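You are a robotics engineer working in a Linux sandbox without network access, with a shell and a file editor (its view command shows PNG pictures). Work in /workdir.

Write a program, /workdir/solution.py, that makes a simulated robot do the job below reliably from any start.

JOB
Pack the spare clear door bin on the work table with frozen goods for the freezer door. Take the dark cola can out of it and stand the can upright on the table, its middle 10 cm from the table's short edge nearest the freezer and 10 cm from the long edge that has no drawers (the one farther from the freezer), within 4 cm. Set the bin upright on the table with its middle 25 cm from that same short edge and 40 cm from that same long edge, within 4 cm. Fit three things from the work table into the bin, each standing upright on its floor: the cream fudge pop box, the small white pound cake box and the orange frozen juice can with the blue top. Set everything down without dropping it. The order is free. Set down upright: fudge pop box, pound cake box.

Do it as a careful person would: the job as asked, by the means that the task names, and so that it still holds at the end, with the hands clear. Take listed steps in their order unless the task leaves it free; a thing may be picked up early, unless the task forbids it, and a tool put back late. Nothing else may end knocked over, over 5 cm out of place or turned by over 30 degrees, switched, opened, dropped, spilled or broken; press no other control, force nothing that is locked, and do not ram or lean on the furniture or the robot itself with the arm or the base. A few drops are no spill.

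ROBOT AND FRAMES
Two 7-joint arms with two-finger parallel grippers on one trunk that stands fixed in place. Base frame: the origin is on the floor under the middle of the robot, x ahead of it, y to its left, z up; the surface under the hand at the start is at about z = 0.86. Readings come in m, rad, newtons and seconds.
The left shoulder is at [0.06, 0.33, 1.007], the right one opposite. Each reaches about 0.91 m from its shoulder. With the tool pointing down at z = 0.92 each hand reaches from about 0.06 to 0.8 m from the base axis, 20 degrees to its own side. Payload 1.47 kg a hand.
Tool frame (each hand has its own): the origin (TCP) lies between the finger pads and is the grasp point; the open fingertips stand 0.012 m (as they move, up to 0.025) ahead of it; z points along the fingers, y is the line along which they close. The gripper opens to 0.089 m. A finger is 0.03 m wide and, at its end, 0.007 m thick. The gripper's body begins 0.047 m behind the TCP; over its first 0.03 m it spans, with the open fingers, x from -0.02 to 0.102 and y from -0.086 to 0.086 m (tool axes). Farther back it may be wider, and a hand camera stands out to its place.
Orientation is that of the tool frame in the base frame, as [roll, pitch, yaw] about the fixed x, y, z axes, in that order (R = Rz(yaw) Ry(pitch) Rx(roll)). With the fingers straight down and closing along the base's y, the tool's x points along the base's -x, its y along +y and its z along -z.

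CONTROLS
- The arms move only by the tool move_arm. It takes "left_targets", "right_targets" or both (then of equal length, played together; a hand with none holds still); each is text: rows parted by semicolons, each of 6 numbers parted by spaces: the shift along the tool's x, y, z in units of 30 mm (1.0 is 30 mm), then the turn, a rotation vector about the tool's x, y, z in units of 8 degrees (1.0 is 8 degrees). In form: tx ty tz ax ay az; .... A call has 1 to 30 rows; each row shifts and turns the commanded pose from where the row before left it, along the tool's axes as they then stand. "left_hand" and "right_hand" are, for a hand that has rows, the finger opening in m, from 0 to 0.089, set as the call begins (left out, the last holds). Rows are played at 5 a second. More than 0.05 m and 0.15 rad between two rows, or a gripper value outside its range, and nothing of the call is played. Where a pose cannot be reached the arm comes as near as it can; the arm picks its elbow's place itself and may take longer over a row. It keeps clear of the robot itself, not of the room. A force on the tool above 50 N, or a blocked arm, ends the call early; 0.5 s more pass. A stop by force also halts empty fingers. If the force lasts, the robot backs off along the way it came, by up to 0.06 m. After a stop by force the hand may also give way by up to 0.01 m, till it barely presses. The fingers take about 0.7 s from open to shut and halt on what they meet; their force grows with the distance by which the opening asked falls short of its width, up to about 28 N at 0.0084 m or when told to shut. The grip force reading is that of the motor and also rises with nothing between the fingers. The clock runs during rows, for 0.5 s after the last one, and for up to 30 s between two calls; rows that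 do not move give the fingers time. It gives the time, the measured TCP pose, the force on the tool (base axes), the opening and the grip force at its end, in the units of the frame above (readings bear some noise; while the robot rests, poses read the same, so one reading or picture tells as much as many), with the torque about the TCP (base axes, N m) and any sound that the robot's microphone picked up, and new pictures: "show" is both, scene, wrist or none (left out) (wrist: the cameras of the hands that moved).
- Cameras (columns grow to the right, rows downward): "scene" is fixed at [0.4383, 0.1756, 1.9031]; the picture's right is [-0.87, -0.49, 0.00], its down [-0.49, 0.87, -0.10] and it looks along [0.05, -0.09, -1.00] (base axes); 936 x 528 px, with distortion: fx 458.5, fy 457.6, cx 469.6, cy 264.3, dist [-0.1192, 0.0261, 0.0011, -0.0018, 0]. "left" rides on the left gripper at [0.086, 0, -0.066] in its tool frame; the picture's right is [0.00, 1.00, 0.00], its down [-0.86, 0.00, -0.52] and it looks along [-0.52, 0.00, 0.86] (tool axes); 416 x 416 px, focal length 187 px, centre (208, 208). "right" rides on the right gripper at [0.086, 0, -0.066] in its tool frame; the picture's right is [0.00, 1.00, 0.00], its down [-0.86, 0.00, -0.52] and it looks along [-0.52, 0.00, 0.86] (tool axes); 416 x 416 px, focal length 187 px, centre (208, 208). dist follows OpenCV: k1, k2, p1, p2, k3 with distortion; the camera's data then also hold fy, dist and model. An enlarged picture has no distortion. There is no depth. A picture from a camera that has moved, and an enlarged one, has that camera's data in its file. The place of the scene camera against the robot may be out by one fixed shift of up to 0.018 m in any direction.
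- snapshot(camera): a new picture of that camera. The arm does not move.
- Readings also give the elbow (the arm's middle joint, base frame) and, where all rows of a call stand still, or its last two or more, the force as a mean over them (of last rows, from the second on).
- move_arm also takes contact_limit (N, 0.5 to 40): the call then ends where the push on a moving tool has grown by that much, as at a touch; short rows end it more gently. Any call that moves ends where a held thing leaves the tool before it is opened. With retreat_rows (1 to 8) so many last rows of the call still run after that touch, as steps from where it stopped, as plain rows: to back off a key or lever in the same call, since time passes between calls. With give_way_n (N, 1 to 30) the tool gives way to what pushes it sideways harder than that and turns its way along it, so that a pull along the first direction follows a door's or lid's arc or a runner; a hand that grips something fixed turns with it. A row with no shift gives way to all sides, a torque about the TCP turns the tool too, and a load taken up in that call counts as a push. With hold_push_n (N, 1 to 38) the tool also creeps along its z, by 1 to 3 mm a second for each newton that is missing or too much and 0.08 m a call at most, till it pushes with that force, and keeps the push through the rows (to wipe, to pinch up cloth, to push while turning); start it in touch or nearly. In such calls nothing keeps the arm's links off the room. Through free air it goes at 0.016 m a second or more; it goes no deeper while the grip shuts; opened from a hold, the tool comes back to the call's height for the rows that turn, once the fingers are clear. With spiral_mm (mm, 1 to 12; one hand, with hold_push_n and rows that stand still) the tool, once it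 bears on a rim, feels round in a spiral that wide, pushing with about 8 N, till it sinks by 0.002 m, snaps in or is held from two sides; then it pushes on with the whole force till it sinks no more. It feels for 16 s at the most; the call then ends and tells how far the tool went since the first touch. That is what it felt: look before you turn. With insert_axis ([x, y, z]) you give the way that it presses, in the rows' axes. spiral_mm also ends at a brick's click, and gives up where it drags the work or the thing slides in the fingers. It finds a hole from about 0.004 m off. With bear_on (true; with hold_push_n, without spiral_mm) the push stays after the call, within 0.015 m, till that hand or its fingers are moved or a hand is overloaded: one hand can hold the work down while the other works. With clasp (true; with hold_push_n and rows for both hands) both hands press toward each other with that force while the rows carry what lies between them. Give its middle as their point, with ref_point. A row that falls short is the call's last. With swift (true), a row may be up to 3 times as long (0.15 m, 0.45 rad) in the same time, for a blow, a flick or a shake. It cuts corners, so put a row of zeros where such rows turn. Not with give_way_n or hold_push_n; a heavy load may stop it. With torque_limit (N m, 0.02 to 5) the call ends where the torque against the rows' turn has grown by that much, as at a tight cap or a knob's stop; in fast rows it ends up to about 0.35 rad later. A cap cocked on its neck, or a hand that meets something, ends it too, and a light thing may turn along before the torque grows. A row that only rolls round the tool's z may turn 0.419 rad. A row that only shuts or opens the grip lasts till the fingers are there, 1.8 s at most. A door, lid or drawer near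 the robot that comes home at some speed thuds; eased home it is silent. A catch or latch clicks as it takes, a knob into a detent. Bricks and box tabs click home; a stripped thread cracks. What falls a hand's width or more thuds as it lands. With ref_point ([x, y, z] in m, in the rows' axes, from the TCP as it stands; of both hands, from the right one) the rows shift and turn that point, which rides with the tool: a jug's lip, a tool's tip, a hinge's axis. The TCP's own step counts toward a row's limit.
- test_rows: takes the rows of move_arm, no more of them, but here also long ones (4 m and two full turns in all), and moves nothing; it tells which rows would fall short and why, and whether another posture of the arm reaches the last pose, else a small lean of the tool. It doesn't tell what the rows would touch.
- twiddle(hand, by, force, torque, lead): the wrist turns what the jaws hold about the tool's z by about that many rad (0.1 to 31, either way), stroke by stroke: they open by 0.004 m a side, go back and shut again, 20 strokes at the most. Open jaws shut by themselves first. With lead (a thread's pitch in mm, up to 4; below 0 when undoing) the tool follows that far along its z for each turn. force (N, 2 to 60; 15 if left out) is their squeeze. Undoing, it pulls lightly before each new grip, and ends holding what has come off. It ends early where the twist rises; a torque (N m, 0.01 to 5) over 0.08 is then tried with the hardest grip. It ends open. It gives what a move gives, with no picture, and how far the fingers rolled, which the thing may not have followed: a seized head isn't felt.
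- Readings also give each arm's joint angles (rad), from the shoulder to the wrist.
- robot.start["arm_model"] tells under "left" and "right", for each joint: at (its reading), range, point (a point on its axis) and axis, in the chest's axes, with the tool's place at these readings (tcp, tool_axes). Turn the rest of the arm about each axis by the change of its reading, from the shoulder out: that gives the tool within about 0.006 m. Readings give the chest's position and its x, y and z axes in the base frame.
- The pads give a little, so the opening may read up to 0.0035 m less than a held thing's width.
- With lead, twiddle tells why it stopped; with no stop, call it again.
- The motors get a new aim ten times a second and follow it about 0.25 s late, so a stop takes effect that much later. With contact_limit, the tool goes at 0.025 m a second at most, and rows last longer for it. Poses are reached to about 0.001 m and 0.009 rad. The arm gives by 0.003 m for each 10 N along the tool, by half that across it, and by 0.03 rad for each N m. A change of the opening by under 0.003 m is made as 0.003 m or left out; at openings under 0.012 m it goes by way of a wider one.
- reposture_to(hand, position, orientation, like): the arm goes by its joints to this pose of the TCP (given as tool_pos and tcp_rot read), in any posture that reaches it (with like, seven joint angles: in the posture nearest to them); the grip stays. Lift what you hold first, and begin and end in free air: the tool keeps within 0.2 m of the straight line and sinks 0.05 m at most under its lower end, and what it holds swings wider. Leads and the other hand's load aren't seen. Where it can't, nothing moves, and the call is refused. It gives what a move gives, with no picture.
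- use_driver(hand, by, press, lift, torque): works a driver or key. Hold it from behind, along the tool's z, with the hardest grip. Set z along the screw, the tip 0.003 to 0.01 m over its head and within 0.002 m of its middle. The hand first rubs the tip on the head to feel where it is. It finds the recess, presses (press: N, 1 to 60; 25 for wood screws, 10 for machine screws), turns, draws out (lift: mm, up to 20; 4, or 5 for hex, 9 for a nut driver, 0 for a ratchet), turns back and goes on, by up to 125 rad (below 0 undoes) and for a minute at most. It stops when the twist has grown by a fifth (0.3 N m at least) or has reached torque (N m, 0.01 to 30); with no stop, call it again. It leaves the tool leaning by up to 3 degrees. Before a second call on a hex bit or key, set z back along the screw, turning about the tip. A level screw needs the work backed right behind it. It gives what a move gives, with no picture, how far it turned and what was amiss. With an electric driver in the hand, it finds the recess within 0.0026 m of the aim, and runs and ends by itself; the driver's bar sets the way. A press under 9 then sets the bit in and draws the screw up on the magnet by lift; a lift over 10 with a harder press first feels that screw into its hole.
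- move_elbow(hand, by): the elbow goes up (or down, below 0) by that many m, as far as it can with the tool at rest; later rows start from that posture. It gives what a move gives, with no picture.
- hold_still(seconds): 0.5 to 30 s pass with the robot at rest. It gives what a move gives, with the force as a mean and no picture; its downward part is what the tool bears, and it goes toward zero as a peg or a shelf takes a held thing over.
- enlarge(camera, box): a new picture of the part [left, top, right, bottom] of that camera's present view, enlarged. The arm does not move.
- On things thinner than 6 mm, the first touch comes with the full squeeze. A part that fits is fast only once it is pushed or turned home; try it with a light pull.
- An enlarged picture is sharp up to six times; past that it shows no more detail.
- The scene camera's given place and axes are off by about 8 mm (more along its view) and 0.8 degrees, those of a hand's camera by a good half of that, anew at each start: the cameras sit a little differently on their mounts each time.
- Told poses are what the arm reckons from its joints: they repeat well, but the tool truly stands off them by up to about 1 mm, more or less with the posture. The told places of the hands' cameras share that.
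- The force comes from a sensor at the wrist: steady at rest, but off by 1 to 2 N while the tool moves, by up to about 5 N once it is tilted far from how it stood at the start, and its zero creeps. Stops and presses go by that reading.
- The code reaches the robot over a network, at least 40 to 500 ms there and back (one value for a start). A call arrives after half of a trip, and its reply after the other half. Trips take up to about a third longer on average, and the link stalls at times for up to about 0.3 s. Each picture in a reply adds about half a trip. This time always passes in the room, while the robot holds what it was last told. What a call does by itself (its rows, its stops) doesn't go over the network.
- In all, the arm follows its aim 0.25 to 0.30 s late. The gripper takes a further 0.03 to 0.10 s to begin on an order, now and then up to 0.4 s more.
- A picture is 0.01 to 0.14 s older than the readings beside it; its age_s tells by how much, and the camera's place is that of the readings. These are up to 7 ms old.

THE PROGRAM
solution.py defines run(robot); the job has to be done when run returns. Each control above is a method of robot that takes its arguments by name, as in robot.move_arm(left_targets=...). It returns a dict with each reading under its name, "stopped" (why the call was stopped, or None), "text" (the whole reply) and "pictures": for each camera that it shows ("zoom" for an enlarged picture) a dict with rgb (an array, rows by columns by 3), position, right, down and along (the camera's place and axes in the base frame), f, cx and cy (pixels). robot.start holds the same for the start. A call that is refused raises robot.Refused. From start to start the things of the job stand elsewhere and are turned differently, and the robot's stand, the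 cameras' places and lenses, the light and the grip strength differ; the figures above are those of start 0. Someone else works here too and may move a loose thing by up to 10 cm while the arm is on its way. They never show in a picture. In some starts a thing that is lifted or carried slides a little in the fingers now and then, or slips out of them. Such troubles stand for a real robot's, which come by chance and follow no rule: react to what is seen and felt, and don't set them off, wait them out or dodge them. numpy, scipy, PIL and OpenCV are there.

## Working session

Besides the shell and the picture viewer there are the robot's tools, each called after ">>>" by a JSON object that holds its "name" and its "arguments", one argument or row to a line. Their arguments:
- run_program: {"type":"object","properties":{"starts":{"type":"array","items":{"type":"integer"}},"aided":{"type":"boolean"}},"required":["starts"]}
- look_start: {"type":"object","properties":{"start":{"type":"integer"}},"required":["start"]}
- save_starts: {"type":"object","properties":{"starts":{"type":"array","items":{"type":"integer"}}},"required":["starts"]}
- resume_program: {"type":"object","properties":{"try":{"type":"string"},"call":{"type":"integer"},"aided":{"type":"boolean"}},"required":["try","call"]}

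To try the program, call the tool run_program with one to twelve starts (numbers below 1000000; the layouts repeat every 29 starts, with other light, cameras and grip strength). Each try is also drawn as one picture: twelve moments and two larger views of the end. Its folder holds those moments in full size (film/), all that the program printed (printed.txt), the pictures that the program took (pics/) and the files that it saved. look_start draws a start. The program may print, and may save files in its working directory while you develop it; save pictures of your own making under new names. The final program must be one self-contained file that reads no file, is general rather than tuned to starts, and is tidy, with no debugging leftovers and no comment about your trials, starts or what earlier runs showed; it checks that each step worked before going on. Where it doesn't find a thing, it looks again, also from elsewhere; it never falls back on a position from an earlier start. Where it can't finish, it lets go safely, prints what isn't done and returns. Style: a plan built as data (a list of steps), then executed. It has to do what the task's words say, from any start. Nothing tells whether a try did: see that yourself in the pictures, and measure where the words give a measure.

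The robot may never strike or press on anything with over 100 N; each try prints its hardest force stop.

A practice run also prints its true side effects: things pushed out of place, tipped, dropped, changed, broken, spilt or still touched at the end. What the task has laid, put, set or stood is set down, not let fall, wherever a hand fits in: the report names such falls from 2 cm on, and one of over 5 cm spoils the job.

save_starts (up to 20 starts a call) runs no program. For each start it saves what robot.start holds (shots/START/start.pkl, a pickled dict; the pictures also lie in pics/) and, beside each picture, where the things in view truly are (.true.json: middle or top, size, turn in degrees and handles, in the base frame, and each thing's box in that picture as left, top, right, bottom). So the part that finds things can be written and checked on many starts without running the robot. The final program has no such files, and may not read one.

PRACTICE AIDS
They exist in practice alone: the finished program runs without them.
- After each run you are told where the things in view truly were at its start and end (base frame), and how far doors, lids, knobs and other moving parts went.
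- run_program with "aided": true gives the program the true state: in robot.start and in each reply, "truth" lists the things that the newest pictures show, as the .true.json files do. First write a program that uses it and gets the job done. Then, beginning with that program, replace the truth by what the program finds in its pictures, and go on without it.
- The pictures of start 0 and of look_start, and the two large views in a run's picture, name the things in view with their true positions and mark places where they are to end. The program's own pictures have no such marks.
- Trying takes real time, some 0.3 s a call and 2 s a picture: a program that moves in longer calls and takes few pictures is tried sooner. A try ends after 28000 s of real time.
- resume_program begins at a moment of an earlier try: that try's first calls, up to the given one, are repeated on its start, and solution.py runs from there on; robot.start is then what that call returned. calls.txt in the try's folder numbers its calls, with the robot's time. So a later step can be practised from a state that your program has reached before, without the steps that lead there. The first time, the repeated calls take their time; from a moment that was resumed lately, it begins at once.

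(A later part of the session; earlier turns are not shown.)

```bash
cd /workdir && cat src/40_vision* src/45_eye* src/50_bench*
```

```text
# -------------------------------------------------------------------- vision

TABLE_Z = 0.86
SEARCH_AREA = ((0.14, 1.1), (-0.46, 0.72))
# Mixes of the three colours, each relative to the wood's: brightness, haze and redness.
# Haze is blind to the wood's grain and shows clear plastic.
COLOUR_MIX = np.array([[0.3, 0.35, 0.35], [0, -2.5, 2.05], [1.2, -1.2, 0]], np.float32)


def ramp(values, low, high):
    return np.clip((values - low) / (high - low), 0, 1)


class View:
    """A picture of a hand camera, with its geometry and its colour cues."""

    def __init__(self, picture, tool, opening, mount, wood=None):
        self.focal = picture['f']
        self.centre = np.array([picture['cx'], picture['cy']]) - 0.5
        axes = np.array([picture['right'], picture['down'], picture['along']]).T
        self.told = frame(picture['position'], Rotation.from_matrix(axes).as_matrix())
        self.tool, self.screens = tool, []
        self.set_mount(mount)
        self.rgb = picture['rgb'].astype(np.float32) + 10
        self.open_view = self.blank(1)
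        for part in finger_blocks(opening) + HAND_BLOCKS[:1]:
            self.paint(self.open_view, outward(tool, block(*part)), 0, margin=0.035 * self.focal)
        smooth = cv2.GaussianBlur(self.rgb, (0, 0), 0.7)
        self.wood = self.wood_colour(smooth) if wood is None else wood
        self.colour = smooth / self.wood
        self.cues = self.colour_cues()

    def set_mount(self, mount):
        """mount: how far the camera is shifted and turned from where it is said to be."""
        self.place = self.told @ frame(mount[:3], turn(mount[3:]))
        self.position = self.place[:3, 3]

    def hide_hand(self, tool, opening):
        """Leave out what lies behind the other hand."""
        self.screens = [(tool @ frame(np.add(high, low) / 2), np.subtract(high, low) / 2)
                        for low, high in finger_blocks(opening) + HAND_BLOCKS]

    def blank(self, value):
        return np.full(self.rgb.shape[:2], value, np.float32)

    def wood_colour(self, smooth):
        red, green, blue = smooth[self.open_view > 0].T
        woody = (red > 1.15 * blue) & (red < 2.1 * blue) & (green > 0.75 * red) & (red > green) & (green > 80)
        if woody.sum() < 200:
            return np.array([215, 190, 140], np.float32)
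        return np.median([red[woody], green[woody], blue[woody]], axis=1)

    def colour_cues(self):
        """Maps from 0 to 1 that tell how much each pixel looks like each kind of surface."""
        red, green, blue = np.moveaxis(np.log(self.colour), -1, 0)
        haze, cool = 0.82 * blue - green, blue - (red + green) / 2
        capped = np.clip(haze, -0.05, 0.2)
        width = int(self.focal / 14) * 2 + 1
        ridge = capped - cv2.blur(cv2.erode(capped, np.ones((5, 5))), (width, width))
        is_blue = ramp(blue - red, 0.62, 0.82) * ramp(blue, -0.2, 0.05)
        bare = ramp(-cool, -0.17, -0.1) * ramp(cool, -0.3, -0.2) * ramp(green, -0.9, -0.6)
        floor = ramp(cool, 0.25, 0.35) * ramp(-green, 0.1, 0.3) * (1 - is_blue)
        bare *= ramp(-abs(red - green), -0.2, -0.12)
        glare = ramp(cool, 0.25, 0.2) * ramp(cool, 0.0, 0.05) * ramp(green, -0.3, -0.2)
        return {'pale': ramp(cool, 0.04, 0.14) * ramp(green, -0.45, -0.2) * ramp(red - blue, -0.7, -0.55),
                'blue': is_blue,
                'brown': ramp(-green, 0.45, 0.8) * ramp(red - green, 0.0, 0.12) * ramp(green - red, -0.65, -0.5),
                'metal': ramp(haze, 0.08, 0.18) * ramp(green, -1.5, -1.1) * ramp(red - green, 0.12, 0.02) * (1 - is_blue),
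                'bare': bare,
                'ridge': ramp(ridge, 0.0, 0.06) * ramp(-haze, -0.4, -0.3),
                'empty': np.max([bare, glare, floor], axis=0)}

    def project(self, points):
        local = inward(self.place, points)
        return local[..., :2] / np.maximum(local[..., 2:], 1e-3) * self.focal + self.centre

    def on_level(self, pixels, z):
        """Where the rays through pixels meet a level plane."""
        rays = (pixels - self.centre) / self.focal @ self.place[:3, :2].T + self.place[:3, 2]
        return self.position + rays * (z - self.position[2]) / np.minimum(rays[..., 2:], -1e-3)

    def paint(self, image, points, value, margin=0):
        """Fill the outline of a convex solid."""
        hull = cv2.convexHull(np.clip(self.project(points), -5000, 5000).round().astype(np.int32))
        cv2.fillConvexPoly(image, hull, value)
        cv2.polylines(image, [hull], True, value, int(2 * margin) + 1)

    @staticmethod
    def read(image, pixels):
        """The image at a 2-D array of pixel places; 0 outside it."""
        pixels = np.clip(pixels, -99, 9999).astype(np.float32)
        return cv2.remap(image, pixels[..., 0], pixels[..., 1], cv2.INTER_LINEAR)

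    def sees(self, points, blockers=()):
        """Which points lie in the picture, hidden neither by a hand nor by one of the blockers."""
        seen = self.read(self.open_view, self.project(points)[None])[0] > 0.99
        for place, half in self.screens + [(thing.place, thing.half) for thing in blockers]:
            eye = inward(place, self.position)
            rays = inward(place, points) - eye + 1e-9
            a, b = (-half - 0.002 - eye) / rays, (half + 0.002 - eye) / rays
            enter, leave = np.minimum(a, b).max(1), np.maximum(a, b).min(1)
            seen &= (enter > leave) | (enter > 1) | (leave < 0)
        return seen


def level_grid(area, z, pitch):
    return lattice(np.arange(*area[0], pitch), np.arange(*area[1], pitch), [z])[:, :, 0]


def level_map(views, cue, grid):
    """What the views say of a cue on a level grid: from -1 (all deny it) to 1 (all show it)."""
    votes, voters = 0, 0.05
    for view in views:
        pixels, rays = view.project(grid), unit(view.position - grid)
        weight = view.read(view.open_view, pixels) * ramp(rays[..., 2], 0.3, 0.8)
        votes = votes + weight * (2 * view.read(view.cues[cue], pixels) - 1)
        voters = voters + weight
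    return (votes / voters).astype(np.float32)


def match_grain(first, second, grid, pitch, reach, half=18):
    """Patches of grain common to two level maps: their places in each, and how sharply they match."""
    (grain_a, whole_a), (grain_b, whole_b) = first, second
    edge, found = half + reach, []
    for i, j in product(*(range(edge, n - edge, 24) for n in grain_a.shape)):
        if not (whole_a[i, j] and whole_b[i, j]):
            continue
        score = cv2.matchTemplate(grain_b[i - edge:i + edge + 1, j - edge:j + edge + 1],
                                  grain_a[i - half:i + half + 1, j - half:j + half + 1],
                                  cv2.TM_CCOEFF_NORMED)
        k, m = np.unravel_index(score[1:-1, 1:-1].argmax(), (2 * reach - 1,) * 2)
        n = score[k:k + 3, m:m + 3].astype(float)
        skew = (n[2, 2] + n[0, 0] - n[0, 2] - n[2, 0]) / 4
        bend = -np.array([[n[2, 1] + n[0, 1] - 2 * n[1, 1], skew], [skew, n[1, 2] + n[1, 0] - 2 * n[1, 1]]])
        sharpness, directions = np.linalg.eigh(bend)
        if n[1, 1] < 0.6 or n[1, 1] < n.max() or sharpness[0] <= 0:
            continue
        rest = np.linalg.solve(bend, [(n[2, 1] - n[0, 1]) / 2, (n[1, 2] - n[1, 0]) / 2])
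        shift = (np.array([k, m]) + 1 - reach + np.clip(rest, -1, 1)) * pitch
        found.append((grid[i, j], grid[i, j] + [*shift, 0],
                      (directions * np.sqrt(sharpness / (1.02 - n[1, 1]))).T * 4 / pitch))
    return [np.array(column) for column in zip(*found)]


def calibrate(views_by_side):
    """The camera mounts under which all views agree on the grain of the table."""
    pitch, spread = 0.0015, np.tile([0.004] * 3 + [0.007] * 3, len(views_by_side))
    views = [view for group in views_by_side.values() for view in group]
    grid = level_grid(SEARCH_AREA, TABLE_Z, pitch)

    def apply(scaled):
        mounts = dict(zip(views_by_side, (scaled * spread).reshape(-1, 6)))
        for side, group in views_by_side.items():
            for view in group:
                view.set_mount(mounts[side])
        return mounts

    def grain(view):
        pixels = view.project(grid)
        shade = view.read(np.log(view.rgb.sum(2)), pixels)
        shade = cv2.GaussianBlur(shade, (0, 0), 0.8) - cv2.GaussianBlur(shade, (0, 0), 4)
        bare = view.read(cv2.blur(view.cues['bare'], (3, 3)) * view.open_view, pixels) > 0.5
        bare &= unit(view.position - grid)[..., 2] > 0.62
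        return np.clip(shade, -0.05, 0.05) * bare, cv2.blur(bare.astype(np.float32), (37, 37)) > 0.96

    def misfit(scaled):
        apply(scaled)
        gaps = [np.einsum('nij,nj->ni', weight, (a.on_level(in_a, TABLE_Z) - b.on_level(in_b, TABLE_Z))[:, :2])
                for a, b, in_a, in_b, weight in matches]
        return np.concatenate([gap.ravel() for gap in gaps] + [scaled / 2])

    scaled = np.zeros(len(spread))
    for reach, tolerances in ((14, (8, 3, 1)), (5, (1,)), (3, (1,))):
        apply(scaled)
        maps, matches = [grain(view) for view in views], []
        for (a, map_a), (b, map_b) in combinations(zip(views, maps), 2):
            found = match_grain(map_a, map_b, grid, pitch, reach)
            if found:
                matches.append((a, b, a.project(found[0]), b.project(found[1]), found[2]))
        for tolerance in tolerances:
            scaled = least_squares(misfit, scaled, loss='cauchy', f_scale=tolerance).x
    return apply(scaled)


def find_edges(view, segments, sides, reach):
    """For segments in space: the picture's normals, and offset (px) and strength of the edges near them."""
    ends = view.project(segments)
    along = unit(ends[:, 1] - ends[:, 0])
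    normals = np.c_[-along[:, 1], along[:, 0]]
    reach = np.clip(reach * view.focal / inward(view.place, segments.mean(1))[:, 2], 1.5, 30)
    offsets = np.arange(-2 * int(reach.max()) - 6, 2 * int(reach.max()) + 7) / 2
    profile = np.mean([view.read(view.colour, (ends[:, 0] * (1 - s) + ends[:, 1] * s)[:, None]
                                 + offsets[:, None] * normals[:, None])
                       for s in np.linspace(0.08, 0.92, 7)], axis=0)
    light = ndimage.uniform_filter1d(profile.mean(2), 17, axis=1)[:, 2:-2, None] + 0.1
    slope = (profile[:, 4:] - profile[:, :-4]) / light @ COLOUR_MIX.T
    if sides is None:
        strength = np.linalg.norm(slope, axis=2)
    else:
        strength = 2 * np.maximum(slope[..., 1] * sides[:, None], 0)
    before, here, after, offsets = strength[:, :-2], strength[:, 1:-1], strength[:, 2:], offsets[3:-3]
    merit = (here >= before) * (here > after) * np.sqrt(np.minimum(here, 0.4))
    merit *= np.exp(-(offsets / reach[:, None]) ** 2) * (abs(offsets) <= reach[:, None] + 1)
    best = np.arange(len(merit)), merit.argmax(1)
    rest = (after - before)[best] / np.maximum(4 * here - 2 * before - 2 * after, 1e-6)[best]
    return normals, offsets[best[1]] + np.clip(rest, -0.5, 0.5) / 2, here[best] * (merit[best] > 0)


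ON_TABLE = np.array([0.01, 0.01, 0, 0, 0, 0.2])
IN_FINGERS = np.array([0.006, 0.0005, 0.006, 0.005, 0.06, 0.005])
VIEW_PLAY = 0.0007


def fit(thing, views, place, freedom=ON_TABLE, axes=np.eye(3), blockers=()):
    """Move a thing's model until its edges lie on those in the views.

    freedom tells how far it may be expected to shift along and turn about the
    axes; each view may also be a little out of place.  Returns the place, the
    share of its edges found, and their number.
    """
    moved = np.zeros(6 + 3 * len(views))
    for reach in (0.008, 0.005, 0.003, 0.002, 0.0015):
        rates, gaps, scales, weights = [], [], [], []
        for view, play, pick in zip(views, moved[6:].reshape(-1, 3), np.eye(len(views))):
            segments, sides = thing.edges(view, place)
            segments = outward(place, segments) + VIEW_PLAY * play
            keep = view.sees(segments[:, 0], blockers) & view.sees(segments[:, 1], blockers)
            keep &= np.linalg.norm(np.diff(view.project(segments), axis=1)[:, 0], axis=1) > 1.5
            if not keep.any():
                continue
            segments, sides = segments[keep], None if sides is None else sides[keep]
            normals, offsets, strength = find_edges(view, segments, sides, reach)
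            middles = segments.mean(1)
            local = inward(view.place, middles)
            pull = np.c_[normals, -(normals * local[:, :2]).sum(1) / local[:, 2]] @ view.place[:3, :3].T
            twist, pixel = np.cross(middles - place[:3, 3], pull), local[:, 2] / view.focal
            rates.append(np.c_[np.c_[pull @ axes, twist @ axes] * freedom, np.kron(pick, pull) * VIEW_PLAY])
            gaps.append(offsets * pixel)
            scales.append(np.hypot(0.5 * pixel, 0.0004))
            weights.append(ramp(strength, 0.04, 0.2))
        if not rates:
            return place, 0.0, 0
        rates, gaps, scales, weights = map(np.concatenate, (rates, gaps, scales, weights))
        step = np.zeros_like(moved)
        for share in (1, 0.5, 0.3):
            slack = np.maximum(share * reach, scales)
            trust = weights / (1 + ((gaps - rates @ step) / slack) ** 2) ** 2 / (2 * scales) ** 2
            step = np.linalg.solve(rates.T * trust @ rates + np.eye(len(step)), rates.T @ (trust * gaps) - moved)
        moved += step
        shift, spin = (step[:6] * freedom).reshape(2, 3) @ axes.T
        place = turned(frame(shift) @ place, spin)
    found = ramp(weights, 0.1, 0.4) * (abs(gaps - rates @ step) < 1.6 * scales)
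    return place, found.mean(), len(found)


def guesses(thing, views, area, vacant, count=7, pitch=0.004):
    """The likeliest resting places of a thing, from its colours as seen from above.

    vacant tells at which points of the table the thing may rest.
    """
    reach = int((np.hypot(*np.sort(thing.half)[1:]) + 0.03) / pitch)
    x, y = np.mgrid[-reach:reach + 1, -reach:reach + 1] * pitch
    area, inner = np.add(area, [-reach * pitch, reach * pitch]), (slice(reach, -reach),) * 2
    ground = level_grid(area, TABLE_Z, pitch)[inner]
    allowed = vacant(ground)
    for axes, period, patches in thing.looks():
        maps = [level_map(views, patch.cue, level_grid(area, TABLE_Z + patch.height, pitch))
                for patch in patches]
        masks = [patch.region(x, y).astype(np.float32) for patch in patches]
        yaws, scores = np.arange(0, period - 0.01, PI / 36), []
        for yaw in yaws:
            spin = cv2.getRotationMatrix2D((reach, reach), np.degrees(yaw), 1)
            kernels = [cv2.warpAffine(mask, spin, mask.shape) for mask in masks]
            scores.append(sum(cv2.filter2D(cue_map, -1, kernel * (patch.weight / kernel.sum()))[inner]
                              for patch, cue_map, kernel in zip(patches, maps, kernels)))
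        usual, scores = np.median(scores), np.where(allowed, scores, -1)
        least = usual + 0.4 * (scores.max() - usual)
        for _ in range(count):
            k, i, j = np.unravel_index(scores.argmax(), scores.shape)
            if scores[k, i, j] > least:
                yield frame(ground[i, j] + thing.rest_height(axes[2]) * UP, turn(yaws[k] * UP) @ axes)
            alike = abs(wrap(yaws - yaws[k], period)) < 0.3 * period
            scores[alike, max(i - 6, 0):i + 7, max(j - 6, 0):j + 7] = -1


def print_on_end(carton, views, end, blockers):
    """How strongly the views show print on an end of a carton (above 0), or show it plain (below 0)."""
    x, y, z = carton.half
    face = lattice(np.arange(0.007 - x, x - 0.006, 0.002), np.arange(0.007 - y, y - 0.006, 0.002), [end * z])
    u, v, _ = face.reshape(-1, 3).T
    smooth = np.c_[np.ones_like(u), u, v, u * u, u * v, v * v]
    face, evidence = outward(carton.place, face.reshape(-1, 3)), 0
    for view in views:
        sight = view.position - face.mean(0)
        facing = unit(sight) @ carton.place[:3, 2] * end
        if facing > 0.3 and view.sees(face, blockers).all():
            shade = view.read(np.log(view.rgb.mean(2)), view.project(face)[None])[0]
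            ink = np.std(shade - smooth @ np.linalg.lstsq(smooth, shade)[0])
            washed_out = np.median(shade) > np.log(250)
            evidence += np.clip(ink - 0.045, 0 if washed_out else -0.03, 0.06) * facing / (sight @ sight)
    return evidence


class Camera:
    """The camera on one hand."""

    def __init__(self, arm):
        self.arm, self.mount, self.wide = arm, np.zeros(6), None

    def look(self):
        arm = self.arm
        picture = arm.robot.snapshot(camera=arm.side)['pictures'][arm.side]
        self.wide = View(picture, arm.tool, arm.opening, self.mount)
        return self.wide

    def look_closely(self, points):
        """An enlarged view of the part of the picture that holds the points."""
        arm, size = self.arm, self.wide.rgb.shape[0]
        pixels = self.wide.project(outward(self.wide.tool, inward(arm.tool, points)))
        side = np.clip(np.ptp(pixels, axis=0).max() + 16, size / 5, size)
        corner = np.clip((pixels.min(0) + pixels.max(0) - side) / 2, 0, size - side)
        reply = arm.robot.enlarge(camera=arm.side, box=[int(v) for v in (*corner, *(corner + side))])
        return View(reply['pictures']['zoom'], arm.tool, arm.opening, self.mount)


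# --------------------------------------------------------------------- bench

FREEZER_HEIGHT = 2.0
NEARBY = 0.18


class Relief:
    """A height map of the table and what stands on it, to tell how much room a move leaves."""
    PITCH = 0.002
    MARGINS = (0.002, 0.004, 0.008, 0.014, 0.022)
    CORNER = np.array(SEARCH_AREA)[:, 0]

    def __init__(self, ground, solids):
        heights = np.zeros_like(ground)
        for solid in sorted(solids, key=lambda points: points[:, 2].max()):
            cells = ((solid[:, :2] - self.CORNER) / self.PITCH)[:, ::-1]
            cv2.fillConvexPoly(heights, cv2.convexHull(cells.round().astype(np.int32)), solid[:, 2].max())
        heights, self.grown = np.maximum(heights, ground), []
        for margin in self.MARGINS:
            disc = cv2.getStructuringElement(cv2.MORPH_ELLIPSE, (2 * round(margin / self.PITCH) + 1,) * 2)
            self.grown.append(cv2.dilate(heights, disc) + margin)

    def room(self, points):
        """The widest of the margins that all points keep."""
        points = points.reshape(-1, 3)
        cells = ((points[:, :2] - self.CORNER) / self.PITCH).round().astype(int)
        cells = np.ravel_multi_index(cells.T, self.grown[0].shape, mode='clip')
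        for margin, heights in zip(self.MARGINS[::-1], self.grown[::-1]):
            close = points[:, 2] <= heights.take(cells)
            if not close.any():
                return margin
            points, cells = points[close], cells[close]
        return 0.0

    def room_along(self, waypoints, points):
        """The room left by points that ride with the tool."""
        poses = trace(waypoints, 0.015, 0.1)
        return self.room(points @ tool_axes(poses).transpose(0, 2, 1) + poses[:, None, :3])


class Bench:
    """What is known of the table and the things on it."""

    def __init__(self):
        self.things = make_things()
        self.bin = self.things['bin']
        self.corner = self.width = self.ground = None

    def others(self, thing):
        return [other for other in self.things.values() if other is not thing and other.place is not None]

    def opaque(self, but=None):
        return [other for other in self.others(but) if other is not self.bin]

    def find_table(self, views, pitch=0.003):
        """Find the near corner on the side away from the freezer, and the table's width."""
        best = 0
        for yaw in np.linspace(-0.12, 0.12, 17):
            axes = turn(yaw * UP)
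            grid = level_grid(SEARCH_AREA, TABLE_Z, pitch)
            wood = level_map(views, 'bare', grid @ axes.T)
            onward, leftward = (ndimage.gaussian_filter1d(wood.mean(axis), 1.5, order=1) for axis in (1, 0))
            sharpness = onward.max() + leftward.max() - leftward.min()
            if sharpness > best:
                best, self.corner = sharpness, frame(axes @ grid[onward.argmax(), leftward.argmax()], axes)
                self.width = (leftward.argmin() - leftward.argmax()) * pitch

    def inland(self, points):
        """How far points lie inside the table's edges."""
        x, y, _ = np.moveaxis(inward(self.corner, points), -1, 0)
        return np.minimum(x, np.minimum(y, self.width - y))

    def from_freezer(self, points):
        """How far points are from the freezer, which stands behind the table's other near corner."""
        if self.corner is None:
            return np.full(points.shape[:-1], np.inf)
        x, y, _ = np.moveaxis(inward(self.corner, points), -1, 0)
        return np.hypot(np.maximum(x + 0.07, 0), np.maximum(self.width + 0.05 - y, 0))

    def in_bin(self, position):
        return self.bin.place is not None and self.bin.offset(*inward(self.bin.place, position)[:2]) < 0

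    def settled(self, thing, place):
        """A place, brought to rest on the table or on the bin's floor."""
        level = TABLE_Z + Bin.FLOOR * (thing is not self.bin and self.in_bin(place[:3, 3]))
        return frame([*place[:2, 3], level + thing.rest_height(place[2, :3])], place[:3, :3])

    def riders(self, thing):
        """The things that stand in a thing, and so move with it."""
        return [other for other in self.others(thing) if thing is self.bin and self.in_bin(other.place[:3, 3])]

    def put(self, thing, place):
        """Note a thing's new place; if it has clearly moved, its riders have gone along."""
        for rider in self.riders(thing):
            if np.linalg.norm((place - thing.place)[:3, 3]) > 0.015:
                rider.place = place @ np.linalg.inv(thing.place) @ rider.place
        thing.move_to(place)

    def match(self, thing, views, start):
        """How well a thing's model fits the views, at rest near a given place, and where it fits best."""
        fits = [fit(thing, views, self.settled(thing, start @ frame([0, shift, 0])), blockers=self.opaque(thing))
                for shift in thing.near_misses]
        place, support, count = max(fits, key=lambda one: (one[1] - 0.2) * one[2])
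        return support * count / (count + 8), place

    def locate(self, thing, views, within=None):
        """Look for a thing, within a distance of its last place or anywhere; tell whether it was found."""
        def vacant(points):
            free = self.inland(points) > 0
            for other in self.opaque(thing) if thing is not self.bin else ():
                free &= other.distance(inward(other.place, points + 0.03 * UP)) > 0.015
            return free

        area = SEARCH_AREA if within is None else thing.place[:2, 3:] + [-within, within]
        best, found = 0, None
        for start in chain([] if thing.place is None else [thing.place], guesses(thing, views, area, vacant)):
            merit, place = self.match(thing, views, start)
            unmoved = thing.place is not None and np.linalg.norm((place - thing.place)[:3, 3]) < 0.005
            if merit > max(best, thing.least_support * (0.7 if unmoved else 1)):
                best, found = merit + 0.02, place
        if found is not None:
            self.put(thing, found)
            self.tell_top(thing, views)
        return found is not None

    def refit(self, thing, views):
        """Check that a thing is where it is thought to be, and sharpen its place."""
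        merit, place = self.match(thing, views, thing.place)
        if merit > thing.least_support:
            self.put(thing, place)
        return merit > thing.least_support

    def notice_moves(self, views):
        """Look anew for the things that the views show to have left their places."""
        for thing in self.others(None):
            _, support, count = fit(thing, views, thing.place, blockers=self.opaque(thing))
            if count > 25 and support < 0.7 * thing.least_support:
                self.locate(thing, views, within=NEARBY)

    def locate_held(self, thing, views, tool, opening):
        """See whether a held thing has swung or sunk in the fingers."""
        held, shape, best = np.linalg.inv(tool) @ thing.place, thing.pinched(tool, opening), 0.2
        for swing, sag in product((0, 0.15, -0.15, 0.35, -0.35, 0.6, -0.6), (0, 0.012, 0.024)):
            start = frame(-sag * UP) @ tool @ frame(axes=turn([0, swing, 0])) @ held
            place, support, _ = fit(shape, views, start, IN_FINGERS, tool[:3, :3], self.opaque(thing))
            if support > best + 0.09:
                best, thing.place = support, place
            if best > 1.5 * thing.least_support:
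                break

    def tell_top(self, thing, views):
        """Make the frame of a lying carton point to its top, which bears print while its bottom is plain."""
        if isinstance(thing, Carton) and not thing.upright:
            top, bottom = (print_on_end(thing, views, end, self.opaque(thing)) for end in (1, -1))
            if top < bottom:
                thing.place = turned(thing.place, PI * UP)

    def gaps(self, thing, place):
        """For each other thing, how far it is from this one at a given place."""
        points = outward(place, thing.skin)
        return {other: other.distance(inward(other.place, points)).min() for other in self.others(thing)}

    def relief(self, without, also=()):
        solids = [solid for thing in self.others(None) if thing not in without for solid in thing.solids()]
        return Relief(self.ground, solids + list(also))

    def map_clutter(self, views, pitch=0.008):
        """Chart the heights of everything else, by carving away the space that the views see through."""
        ballots = []
        for view in views:
            mask = view.open_view.copy()
            for thing in self.others(None):
                view.paint(mask, thing.hull, 0, margin=3)
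            empty = ndimage.grey_opening(ndimage.grey_closing(view.cues['empty'], 3), 13)
            pixels = lattice(*map(np.arange, mask.shape))[..., ::-1]
            on_table = self.inland(view.on_level(pixels, TABLE_Z)) > 0.01
            ballots.append(np.dstack([mask * on_table * (1 - empty), mask * empty]))
        ground = level_grid(SEARCH_AREA, TABLE_Z, pitch)
        heights, solid = np.full(ground.shape[:2], TABLE_Z, np.float32), False
        gaps = 9 * (self.inland(ground) < 0.01)
        for z in np.arange(0.005, 0.3, 0.015):
            votes = sum(view.read(ballot, view.project(ground + z * UP)) for view, ballot in zip(views, ballots))
            ayes, noes = np.moveaxis(votes, -1, 0)
            solid = np.where(ayes + noes > 0.9, ayes > 3 * noes, solid)
            gaps += ~solid
            heights[solid & (gaps < 4)] = TABLE_Z + z + 0.015
        heights = cv2.morphologyEx(heights, cv2.MORPH_OPEN, np.ones((3, 3)))
        heights[self.from_freezer(ground) < 0.05] = FREEZER_HEIGHT
        self.ground = ndimage.zoom(heights, pitch / Relief.PITCH, order=0)
```

```bash
cd /workdir && cat src/60_plan* src/80_job*
```

```text
# ------------------------------------------------------------------ planning

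LEAST_SLACK = 0.03
HEIGHTS = np.array([0.03, 0.06, 0.1, 0.13, 0.16, 0.2, 0.26])
DETOURS = lattice(np.arange(0.3, 0.71, 0.1), np.arange(-0.3, 0.51, 0.16)).reshape(-1, 2)


@dataclass
class Goal:
    """Where a thing is to rest: the point under it, its yaw if that matters, and which way up.

    It comes down off to one side by lead, and moves across at lead_height, so
    that it meets no rim on its way into a tight place.
    """
    foot: np.ndarray
    yaw: float = None
    up: np.ndarray = field(default_factory=UP.copy)
    lead: np.ndarray = field(default_factory=lambda: np.zeros(3))
    lead_height: float = 0.015
    most_tilt: float = 1.1

    def place(self, thing):
        return frame(self.foot + thing.rest_height(UP) * UP, turn((self.yaw or 0) * UP))

    def landings(self, thing, held):
        """The hand poses that put the thing here; held is the thing's frame in the tool's."""
        up = held[:3, :3] @ self.up
        poses = np.array([[0, 0, 0, 0, np.arctan2(-up[0], -up[2])]])
        yaws = ALL_YAWS
        if self.yaw is not None:
            yaws = self.yaw - heading(tool_axes(poses[0]) @ held[:3, 0]) + np.arange(0, 6.28, thing.symmetry)
        poses = poses + np.outer(yaws, [0, 0, 0, 1, 0])
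        poses[:, :3] = self.foot + thing.rest_height(self.up) * UP - tool_axes(poses) @ held[:3, 3]
        return poses

    def descent(self, landing, height):
        """The waypoints from a height down to a little above the landing."""
        aside = landing + np.r_[self.lead, 0, 0]
        return [raised(aside, height), raised(aside, self.lead_height),
                raised(landing, self.lead_height), raised(landing, 0.015)]


@dataclass(eq=False)
class Hold:
    """A way to hold a thing, and what it costs."""
    arm: Arm
    grip: np.ndarray
    hover: np.ndarray
    width: float
    held: np.ndarray
    cost: float = 0.0
    room: float = None
    taken: bool = False
    inertia: float = 0.05  # the cost of each radian by which the hand turns on its way

    @property
    def opening(self):
        return min(self.width + 0.036, OPEN)


@dataclass
class Transfer:
    """A hold, the goal that it serves, the hand's pose there and the waypoints to above that."""
    hold: Hold
    goal: Goal
    landing: np.ndarray
    way: list


def find_route(arm, start, end, points, relief):
    """The shortest waypoints from one hand pose to another that keep points of the tool clear, or None."""
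    def level(pose, z):
        return np.r_[pose[:2], max(z, pose[2]), pose[3:]]

    def length(way):
        return np.linalg.norm(np.diff(way, axis=0)[:, :3] * [1, 1, 1.3], axis=1).sum() + 0.02 * len(way)

    ways = [[start, end]]
    for z in min(start[2], end[2]) + HEIGHTS:
        up, over = level(start, z), level(end, z)
        ways += [[start, up, end], [start, over, end], [start, up, over, end]]
        for place in DETOURS:
            via = np.r_[place, z, (start[3:] + end[3:]) / 2]
            ways += [[start, via, end], [start, up, via, over, end]]
    ways.sort(key=length)
    at_ends = max(0.002, min(relief.room_along([pose], points) for pose in (start, end)))
    for wanted in sorted({at_ends, min(at_ends, 0.008)}, reverse=True):
        for way in ways:
            if all(relief.room_along(way, some) >= wanted for some in (points[::7], points)) and arm.reaches(way):
                return way[1:]
    return None


def clear_above(arm, pose, points, relief):
    """The lowest pose above a given one that has the best room within the arm's reach, and that room."""
    poses = np.array([raised(pose, height) for height in np.arange(0, 0.2, 0.0085)])
    rooms = np.array([relief.room_along([pose], points) for pose in poses])
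    rooms *= np.cumprod(arm.postures(poses)[1] > 0)
    return poses[rooms.argmax()], rooms.max()


def cramp(slack):
    """The cost of a posture with little room."""
    return 0.8 * max(0.3 - slack, 0)


def find_holds(thing, up, arms, riders=()):
    """The holds within reach from which a thing can be put down with a given direction up."""
    grips = list(thing.grips(up))
    if not grips:
        return []
    top, holds = max(one.top for one in (thing, *riders)), []
    for arm in arms:
        poses = arm.unwound(np.array([pose for pose, _, _ in grips]))
        hovers = np.array([backed(pose, 0.06 * abs(pose[4])) for pose in poses])
        hovers[:, 2] = top + 0.05
        slacks = np.minimum(arm.postures(poses)[1], arm.postures(hovers)[1])
        holds += [Hold(arm, pose, hover, width, np.linalg.inv(tool_frame(pose)) @ thing.place,
                       cost + arm.strain(pose) + cramp(slack))
                  for pose, hover, slack, (_, width, cost) in zip(poses, hovers, slacks, grips) if slack > LEAST_SLACK]
    return holds


def within_reach(options, batch=300):
    """Those of the options (cost, hold, goal, landing) that land within reach, each with the arm's room there."""
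    for first in range(0, len(options), batch):
        some = options[first:first + batch]
        landings = np.array([option[3] for option in some])
        slacks = {arm: np.minimum(arm.postures(landings)[1], arm.postures(raised(landings, 0.08))[1])
                  for arm in {option[1].arm for option in some}}
        for k, option in enumerate(some):
            if (slack := slacks[option[1].arm][k]) > LEAST_SLACK:
                yield *option, slack


def find_transfer(thing, holds, goals, reliefs, patience=12):
    """The cheapest way found to bring a thing to one of the goals, or None.

    reliefs tells for each arm what it has to keep clear of, the thing itself left out.
    """
    options = [(hold.cost + hold.arm.strain(landing) + hold.inertia * abs(landing[3] - hold.grip[3]) + 0.02 * rank,
                hold, goal, landing)
               for hold, (rank, goal) in product(holds, enumerate(goals))
               for landing in hold.arm.unwound(goal.landings(thing, hold.held))
               if abs(landing[4]) <= goal.most_tilt + 0.1 * hold.taken]
    best, least = None, np.inf
    for cost, hold, goal, landing, slack in within_reach(sorted(options, key=lambda option: option[0])):
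        arm, relief = hold.arm, reliefs[hold.arm]
        if cost + 0.1 >= least or patience == 0:
            break
        if hold.room is None:
            closing = np.vstack([gripper_points(gap) for gap in np.linspace(hold.width, hold.opening, 3)])
            hold.room = min(relief.room_along([hold.hover, hold.grip], gripper_points(hold.opening)),
                            relief.room_along([hold.grip], closing))
        descent = goal.descent(landing, 0.1) + [landing]
        room = hold.room and relief.room_along(descent, gripper_points(hold.width + RELEASE))
        if not room or (cost := cost + cramp(slack) + 0.0011 / hold.room + 0.0008 / room) >= least:
            continue
        points = np.vstack([gripper_points(hold.width), outward(hold.held, thing.skin)])
        (start, at_start), (end, at_end) = (clear_above(arm, pose, points, relief)
                                            for pose in (hold.grip, goal.descent(landing, 0)[0]))
        headroom = min(at_start, at_end)
        way = headroom >= (0.002 if hold.taken else 0.008) and find_route(arm, start, end, points, relief)
        patience -= 1
        if way and (cost := cost + 30 * (Relief.MARGINS[-1] - headroom)) < least:
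            best, least = Transfer(hold, goal, landing, [start] + way), cost
    return best


def find_pull(thing, holds, goal, reliefs, lane):
    """The best way to pull a thing straight across the table to a goal, or None.

    lane tells what the thing has to keep clear of.
    """
    best, least = None, np.inf
    for hold in holds:
        arm = hold.arm
        landing = arm.unwound(goal.landings(thing, hold.held))[0]
        room = reliefs[arm].room_along([hold.hover, hold.grip], gripper_points(hold.opening))
        if room and (cost := hold.cost + arm.strain(landing) + 0.002 / room) < least:
            points = np.vstack([gripper_points(hold.opening), outward(hold.held, thing.skin + 0.03 * UP)])
            if lane.room_along([hold.grip, landing], points) and arm.reaches([hold.grip, landing]):
                best, least = Transfer(hold, goal, landing, [landing]), cost
    return best


# ----------------------------------------------------------------------- job

@dataclass
class OnTable:
    """Stand a thing at given distances from the table's near short edge and from its drawerless long edge."""
    key: str
    distances: tuple
    gap = 0.008
    wording = 'stand the {} at its place on the table'

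    def goals(self, bench):
        thing, yaw = bench.things[self.key], None
        if thing.symmetry:
            yaw = heading(bench.corner[:3, 0]) + PI * (thing.place[:3, 0] @ bench.corner[:3, 0] < 0)
        return [Goal(outward(bench.corner, np.array([*self.distances, 0])), yaw)]

    def done(self, bench, slack):
        thing = bench.things[self.key]
        off = np.linalg.norm((thing.place[:3, 3] - self.goals(bench)[0].foot)[:2])
        return thing.upright and off < (0.028 if bench.riders(thing) else 0.02)


@dataclass
class InBin:
    """Stand a thing on the bin's floor, its long side along the bin.

    along: its place along the bin.  share: how much of the free depth before
    the back wall, or before the things named in behind, it leaves at its back.
    play: how far it may end toward the front, and toward the middle.
    """
    key: str
    along: tuple
    share: float
    play: tuple
    lead: float
    lead_height: float = 0.015
    behind: tuple = ()
    gap = 0.0
    wording = 'stand the {} in the bin'

    def across(self, bench):
        back, front = Bin.INNER_WALLS
        for thing in (bench.things[key] for key in self.behind):
            if thing.place is not None and bench.in_bin(thing.place[:3, 3]):
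                back = max(back, inward(bench.bin.place, thing.hull)[:, 0].max())
        depth = bench.things[self.key].size[1]
        return back + depth / 2 + self.share * (front - back - depth)

    def goals(self, bench):
        place = bench.bin.place
        yaw = heading(place[:3, 1]) if bench.things[self.key].symmetry else None
        return [Goal(outward(place, np.array([self.across(bench), along, Bin.FLOOR])), yaw,
                     lead=self.lead * place[:3, 0], lead_height=self.lead_height, most_tilt=0.45)
                for along in self.along]

    def done(self, bench, slack):
        thing = bench.things[self.key]
        x, y, _ = inward(bench.bin.place, thing.place[:3, 3])
        off = np.array([x - self.across(bench), (self.along[0] - y) * np.sign(self.along[0])])
        return thing.upright and bench.in_bin(thing.place[:3, 3]) and (slack or (off < self.play).all())


# The can and the cake go along the back wall, with room for a finger between them; the long box fills the front.
PLAN = [OnTable('cola', (0.10, 0.10)),
        OnTable('bin', (0.25, 0.40)),
        InBin('juice', along=(0.058,), share=-0.025, play=(0.0075, 0.012), lead=0.018),
        InBin('cake', along=(-0.054,), share=0.07, play=(0.011, 0.01), lead=0.012),
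        InBin('fudge', along=(0.004, 0.008, 0, 0.012, -0.004), share=0.5, play=(0.03, 0.04), lead=0.005,
              lead_height=0.085, behind=('juice', 'cake'))]


MOST_MOVES = 20
MOST_SETBACKS = 5


def steps_left(bench):
    """The steps that are not done.  Once the last thing is in the bin, the places in it no longer matter."""
    def done(step, slack):
        return all(thing.place is not None for thing in (bench.things[step.key], bench.bin)) and step.done(bench, slack)
    return [step for step in PLAN if not done(step, done(PLAN[-1], True))]


def carry_out(step, worker):
    """Make one move toward a step: find its thing, clear its goal, move its thing, or else make room beside that."""
    bench = worker.bench
    thing = bench.things[step.key]
    if thing.place is None or bench.bin.place is None:
        worker.take_stock()
        for one in (thing, bench.bin):
            if one.place is None:
                raise Setback(f'the {one.name} was not found')
        return
    worker.reserved = [outward(each.goals(bench)[0].place(other), other.corners) for each in PLAN
                       for other in [bench.things[each.key]] if other.place is not None]
    for other, gap in bench.gaps(thing, step.goals(bench)[0].place(thing)).items():
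        if gap < step.gap and other not in (bench.bin, *bench.riders(thing)):
            worker.bring(other, list)
            return
    try:
        worker.bring(thing, lambda: step.goals(bench))
    except NoWay:
        gaps = {other: gap for other, gap in bench.gaps(thing, thing.place).items()
                if gap < 0.08 and (thing is bench.bin or not bench.in_bin(other.place[:3, 3]))}
        if not gaps:
            raise
        worker.bring(min(gaps, key=gaps.get), list)


def execute(worker):
    """Work at the first open step, until an inspection finds none left or a step keeps failing."""
    setbacks = Counter()
    for _ in range(MOST_MOVES):
        left = steps_left(worker.bench)
        try:
            if left:
                carry_out(left[0], worker)
            else:
                worker.inspect()
                if not steps_left(worker.bench):
                    return
        except Exception as setback:  # a refused call or a baffling picture also merits a fresh attempt
            print(f'Setback: {setback}')
            setbacks.update(step.key for step in left[:1])
            if MOST_SETBACKS in setbacks.values():
                return


def run(robot):
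    worker = Worker(robot)
    execute(worker)
    with suppress(Setback, robot.Refused):
        for arm in worker.arms if worker.bench.ground is not None else ():
            worker.rest(arm)
    for step in steps_left(worker.bench):
        print(f'Not done: {step.wording.format(worker.bench.things[step.key].name)}')
```

```bash
cd /workdir && cat src/70_work*; sed -n 28,42p src/30_shapes.py
```

```text
# ------------------------------------------------------------------- working

SURVEY = {'left': np.array([(0.48, 0.22, 1.22, 1.5 * PI, -0.25), (0.58, 0.30, 1.22, PI, -0.6),
                            (0.36, 0.33, 1.22, PI, -0.45), (0.46, 0.42, 1.22, 0.5 * PI, -0.25)]),
          'right': np.array([(0.42, -0.06, 1.20, 0.5 * PI, -0.2), (0.55, -0.10, 1.24, PI, -0.6),
                             (0.36, -0.12, 1.22, PI, -0.45), (0.44, -0.22, 1.22, 1.5 * PI, -0.25)])}
# Each further survey is made from other places.
SURVEY_SHIFTS = np.array([(0, 0, 0, 0, 0), (0.04, 0.02, 0.02, 0, 0), (-0.03, 0.04, -0.02, 0, 0.1)])
# Out of the other arm's way, with the camera on the middle of the table.
REST = {'left': np.array([0.5, 0.48, 1.22, 1.5 * PI, 0.25]), 'right': np.array([0.44, -0.32, 1.22, 0.5 * PI, 0.25])}
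# The share of its sure force that is asked of a grip on a soft thing, try by try: the deeper a squeeze, the riskier.
GRIP_DEMANDS = (1, 0.9, 0.8, 0.7, 0.6, 0.5)


class Worker:
    """Moves things about the table with either hand, checking each move by sight and touch."""

    def __init__(self, robot):
        self.bench = Bench()
        self.arms = [Arm(robot, side, self.bench.from_freezer) for side in REST]
        self.cameras = {arm: Camera(arm) for arm in self.arms}
        self.survey_shifts, self.reserved = cycle(SURVEY_SHIFTS), []

    def partner(self, arm):
        return self.arms[1 - self.arms.index(arm)]

    def relief(self, arm, without=()):
        """What an arm has to keep clear of, with the other one at rest."""
        partner = self.partner(arm)
        return self.bench.relief(without, [solid + UP for solid in partner.outline(REST[partner.side])])

    # ---- moving with empty hands

    def travel(self, arm, pose, opening=OPEN):
        way = find_route(arm, arm.pose, arm.unwound(pose), gripper_points(OPEN), self.relief(arm))
        if way is None:
            raise Setback(f'{arm.side} arm: no clear way')
        arm.go(*way, opening=opening)

    def rest(self, arm):
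        if np.abs(arm.pose - REST[arm.side]).max() > 0.02:
            self.travel(arm, REST[arm.side])

    def withdraw(self, arm):
        """Draw the opened fingers up, out from among the things, and open them wide."""
        pose, top = arm.pose, max(thing.top for thing in self.bench.others(None))
        for lean in (0, 0.3, 0.7):
            end = backed(pose, lean * 0.1)
            end[2] = max(pose[2], top + 0.05)
            if arm.reaches([pose, end]):
                break
        arm.play(arm.eased([end], step=0.02))
        arm.set_fingers(OPEN)

    # ---- seeing

    def survey(self):
        """Views from all over the table, for each hand's camera."""
        views, shift = {arm: [] for arm in self.arms}, next(self.survey_shifts)
        for arm in self.arms if self.bench.ground is None else ():
            arm.get_ready()
        for arm in self.arms:
            poses = [pose for pose in SURVEY[arm.side] + shift if arm.reaches([pose])]
            if self.bench.ground is not None:
                self.rest(self.partner(arm))
                self.travel(arm, poses[0])
            for pose in (*poses, REST[arm.side]):
                arm.swing_to(pose)
                views[arm].append(self.cameras[arm].look())
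        return views

    def take_stock(self):
        """Look the table over and find everything; the first time, also calibrate the cameras."""
        views = self.survey()
        if self.bench.corner is None:
            for arm, mount in calibrate(views).items():
                self.cameras[arm].mount = mount
        views = sum(views.values(), [])
        self.bench.find_table(views)
        for thing in self.bench.things.values():
            if not self.bench.locate(thing, views):
                thing.place = None
        self.bench.map_clutter(views)

    def inspect(self):
        """With the hands clear, confirm where each thing stands; failing that, take stock."""
        for arm in self.arms:
            self.rest(arm)
        views = [camera.look() for camera in self.cameras.values()]
        packed = np.vstack([thing.hull for thing in self.bench.others(None)])
        views += [camera.look_closely(packed) for camera in self.cameras.values()]
        if not all(self.bench.refit(thing, views) for thing in self.bench.others(None)):
            self.take_stock()

    def search(self, thing, arm, views):
        """Look for a thing near its last place, if need be again with both cameras wide."""
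        return (self.bench.locate(thing, views, within=NEARBY) or
                self.bench.locate(thing, self.look_twice(arm), within=NEARBY))

    def find_again(self, thing, arm, views):
        """Find a thing near its last place; if it is not there, or has fallen over, take stock."""
        up = thing.place[2, :3]
        if not self.search(thing, arm, views) or thing.place[2, :3] @ up < 0.9:
            thing.place = None
            self.take_stock()
            raise Setback(f'the {thing.name} was not as expected')

    def look_twice(self, arm, points=None):
        """A view from the working hand and one from the resting hand, enlarged round the points if any are given."""
        other = self.cameras[self.partner(arm)]
        views = [self.cameras[arm].look(), other.look() if points is None else other.look_closely(points)]
        views[1].hide_hand(arm.tool, arm.opening)
        return views

    def look_at_load(self, thing, hold, into_bin):
        """See how the thing now sits in the fingers and, if it is bound for the bin, whether that is found."""
        arm, bin_ = hold.arm, self.bench.bin
        tool = arm.tool
        points = outward(tool @ hold.held, thing.corners)
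        if into_bin:
            points = np.vstack([points, bin_.hull])
        views = self.look_twice(arm, points)
        thing.place = tool @ hold.held
        self.bench.locate_held(thing, views, tool, arm.opening)
        hold.held = np.linalg.inv(tool) @ thing.place
        return not into_bin or self.bench.refit(bin_, views) or self.search(bin_, arm, views)

    # ---- choosing

    def free_spots(self, thing):
        """Places on the table where a thing can wait, handy to the arm that is nearer to the bin."""
        bin_at, now_at = self.bench.bin.place[:3, 3], thing.place[:3, 3]
        shoulder = min((arm.shoulder for arm in self.arms), key=lambda at: np.linalg.norm(at - bin_at))
        relief, radius = self.bench.relief([thing], self.reserved), np.linalg.norm(thing.half)
        spots = level_grid(SEARCH_AREA, TABLE_Z, 0.03).reshape(-1, 3)
        spots = spots[self.bench.inland(spots) > radius]
        awkward = np.maximum(abs(np.linalg.norm((spots - shoulder)[:, :2], axis=1) - 0.4) - 0.07, 0)
        spots = spots[(np.linalg.norm(spots - now_at, axis=1) + 4 * awkward).argsort()]
        disc = np.vstack([ring(share * radius, 0.025) for share in (0.3, 0.6, 1)])
        return list(islice((spot for spot in spots if relief.room(spot + disc) >= 0.022), 0, 60, 4))

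    def transfers(self, thing, goals, hold):
        """Tries, in order of preference, at a transfer to one of the goals or else to a free spot."""
        arms, bench = [hold.arm] if hold else self.arms, self.bench
        reliefs = {arm: self.relief(arm, [thing]) for arm in arms}
        if riders := bench.riders(thing):
            lane = bench.relief([thing, *riders])
            yield find_pull(thing, find_holds(thing, UP, arms, riders), goals[0], reliefs, lane)
            return
        for up in (UP, thing.resting_side):
            holds = [hold] if hold else find_holds(thing, up, arms)
            waits = ([Goal(spot, up=up)] for spot in self.free_spots(thing))
            for options in chain([goals] if up is UP else [], waits):
                yield find_transfer(thing, holds, options, reliefs)

    def choose(self, thing, goals, hold=None):
        """The best transfer that there is, with the hold given or a new one."""
        transfer = next(filter(None, self.transfers(thing, goals, hold)), None)
        if transfer is None:
            raise NoWay(f'no way was found to move the {thing.name}')
        return transfer

    # ---- handling

    def bring(self, thing, goals):
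        """Move a thing to a goal, or else to a free spot from which that is easier.

        goals() gives the goals as things then stand, and may give none.  The
        bin is pulled rather than lifted if something stands in it.
        """
        hold = self.approach(thing, goals)
        try:
            self.take(thing, hold)
            if self.bench.riders(thing):
                hold.arm.feel_to(hold.arm.unwound(goals()[0].landings(thing, hold.held))[0], 20)
            else:
                self.deliver(thing, hold, goals)
        finally:
            self.let_go(thing, hold)

    def approach(self, thing, goals):
        """Bring a hand over the thing and see it from there; return the hold that it is to take."""
        for _ in range(4):
            hold = self.choose(thing, goals()).hold
            arm, planned = hold.arm, {one: one.hull for one in self.bench.others(None)}
            self.rest(self.partner(arm))
            self.travel(arm, hold.hover, hold.opening)
            self.bench.notice_moves(self.look_twice(arm))
            self.find_again(thing, arm, self.look_twice(arm, thing.hull))
            if all(np.abs(one.hull - hull).max() < 0.007 for one, hull in planned.items()):
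                grip = arm.unwound(hand_pose(thing.place @ np.linalg.inv(hold.held)))
                return replace(hold, grip=grip, hover=hold.hover + grip - hold.grip, room=1.0)
        raise Setback(f'the {thing.name} does not stay in place')

    def take(self, thing, hold):
        """Shut the fingers on the thing; on a soft one, no harder than it takes to hold it."""
        arm, firmness = hold.arm, 1.0
        arm.go(hold.hover)
        for demand in GRIP_DEMANDS:
            if arm.feel_to(hold.grip, 5):
                raise Setback(f'the hand met something on its way to the {thing.name}')
            arm.squeeze(thing.bites(hold.width, firmness))
            if not arm.holds(hold.width):
                break
            share = arm.settled_grip_force() / thing.sure_force if thing.sure_force else None
            if share is None or (share >= demand and self.bears_plucking(hold)):
                hold.held, hold.taken = np.linalg.inv(arm.tool) @ thing.place, True
                return
            firmness += np.clip(0.5 - 0.46 * share, 0.06, 0.12)
            arm.set_fingers(hold.width + RELEASE)
        raise Setback(f'the fingers got no hold on the {thing.name}')

    def bears_plucking(self, hold):
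        """Pluck the thing just off its base, and feel the way back to tell that it has not slid."""
        arm = hold.arm
        arm.play([tool_frame(raised(hold.grip, 0.012))])
        arm.call('hold_still', seconds=8)
        arm.feel_to(raised(hold.grip, -0.004), 1.5, step=0.002)
        return arm.tool[2, 3] < hold.grip[2] + 0.0035

    def deliver(self, thing, hold, goals, tries=7):
        """Carry the held thing over a goal, look, and lower it until it stands."""
        arm, seen = hold.arm, False
        for attempt in range(tries):
            wanted = goals() if attempt < tries - 2 else []
            hold.grip = arm.pose
            transfer = self.choose(thing, wanted, hold)
            with suppress(Loosened):
                if not seen or np.abs((transfer.way[-1] - arm.pose) * [1, 1, 0.3, 0.1, 0.1]).max() > 0.012:
                    arm.go(transfer.way[0], step=0.009)
                    arm.go(*transfer.way[1:], step=0.025)
                elif self.lower(transfer, sag=0.035 if attempt > 2 else 0):
                    return
            if not arm.holds(hold.width):
                raise Setback(f'the {thing.name} slipped out of the fingers')
            into_bin = thing is not self.bench.bin and self.bench.in_bin(transfer.goal.foot)
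            if not self.look_at_load(thing, hold, into_bin):
                goals = list
            seen, hold.inertia = True, 0.5
        raise Setback(f'the {thing.name} could not be set down')

    def lower(self, transfer, sag):
        """Feel the way down until the load stands; if something is in the way, go back up.

        sag: how much sooner than expected the load may meet the ground.
        """
        arm, landing = transfer.hold.arm, transfer.landing
        above, *descent = transfer.goal.descent(landing, max(arm.pose[2], transfer.way[-1][2]) - landing[2])
        arm.go(above, step=0.015)
        free = not any(arm.feel_to(waypoint, 3) for waypoint in descent)
        height = arm.pose[2] - landing[2]
        if (free or height < sag) and arm.feel_to(raised(arm.pose, -height - 0.012), 2, step=0.002):
            return True
        if arm.holds(transfer.hold.width):
            arm.go(raised(arm.pose, above[2] - arm.pose[2]), step=0.009)
        return False

    def let_go(self, thing, hold):
        """Open the hand, with the thing borne by what is under it; withdraw and see how things stand."""
        arm, bench = hold.arm, self.bench
        place = arm.tool @ hold.held
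        gripping = arm.holds(hold.width)
        height = outward(place, thing.corners)[:, 2].min() - TABLE_Z
        if gripping and height > 0.02:
            arm.feel_to(raised(arm.pose, -height - 0.01), 2)
        if gripping or height > 0.02:
            bench.put(thing, bench.settled(thing, levelled(arm.tool @ hold.held, thing.side_up(place))))
        if gripping and isinstance(thing, Can):  # a short dip frees the pads from under a lid's lip
            arm.set_fingers(arm.opening + FINGER_STEP)
            arm.feel_to(raised(arm.pose, -0.003), 3)
        arm.set_fingers(max(arm.opening, hold.width + RELEASE + 0.01 * (thing is bench.bin)))
        self.withdraw(arm)
        views = self.look_twice(arm, np.vstack([one.hull for one in (thing, bench.bin)]))
        if not (gripping and bench.refit(thing, views)):
            self.find_again(thing, arm, views)
        if bench.in_bin(thing.place[:3, 3]):
            for other in (bench.bin, *bench.riders(bench.bin)):
                if other is not thing:
                    bench.refit(other, views)
def finger_reach(opening):
    """How far the fingertips stand ahead of the grasp point."""
    return 0.025 - 0.013 * (opening / OPEN) ** 3


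def finger_blocks(opening):
    """The fingers and their links as (low, high) blocks in the tool frame."""
    pad, tip, knee = opening / 2, finger_reach(opening), 0.058 + 0.32 * opening
    finger = [((-0.015, pad, tip - 0.012), (0.015, pad + 0.007, tip)),
              ((-0.015, pad, tip - 0.045), (0.015, pad + 0.013, tip - 0.012)),
              ((-0.012, pad, tip - 0.066), (0.012, pad + 0.032, tip - 0.045)),
              ((-0.010, pad + 0.015, tip - 0.095), (0.010, knee, tip - 0.066))]
    mirrored = [((a[0], -b[1], a[2]), (b[0], -a[1], b[2])) for a, b in finger]
    return finger + mirrored
```

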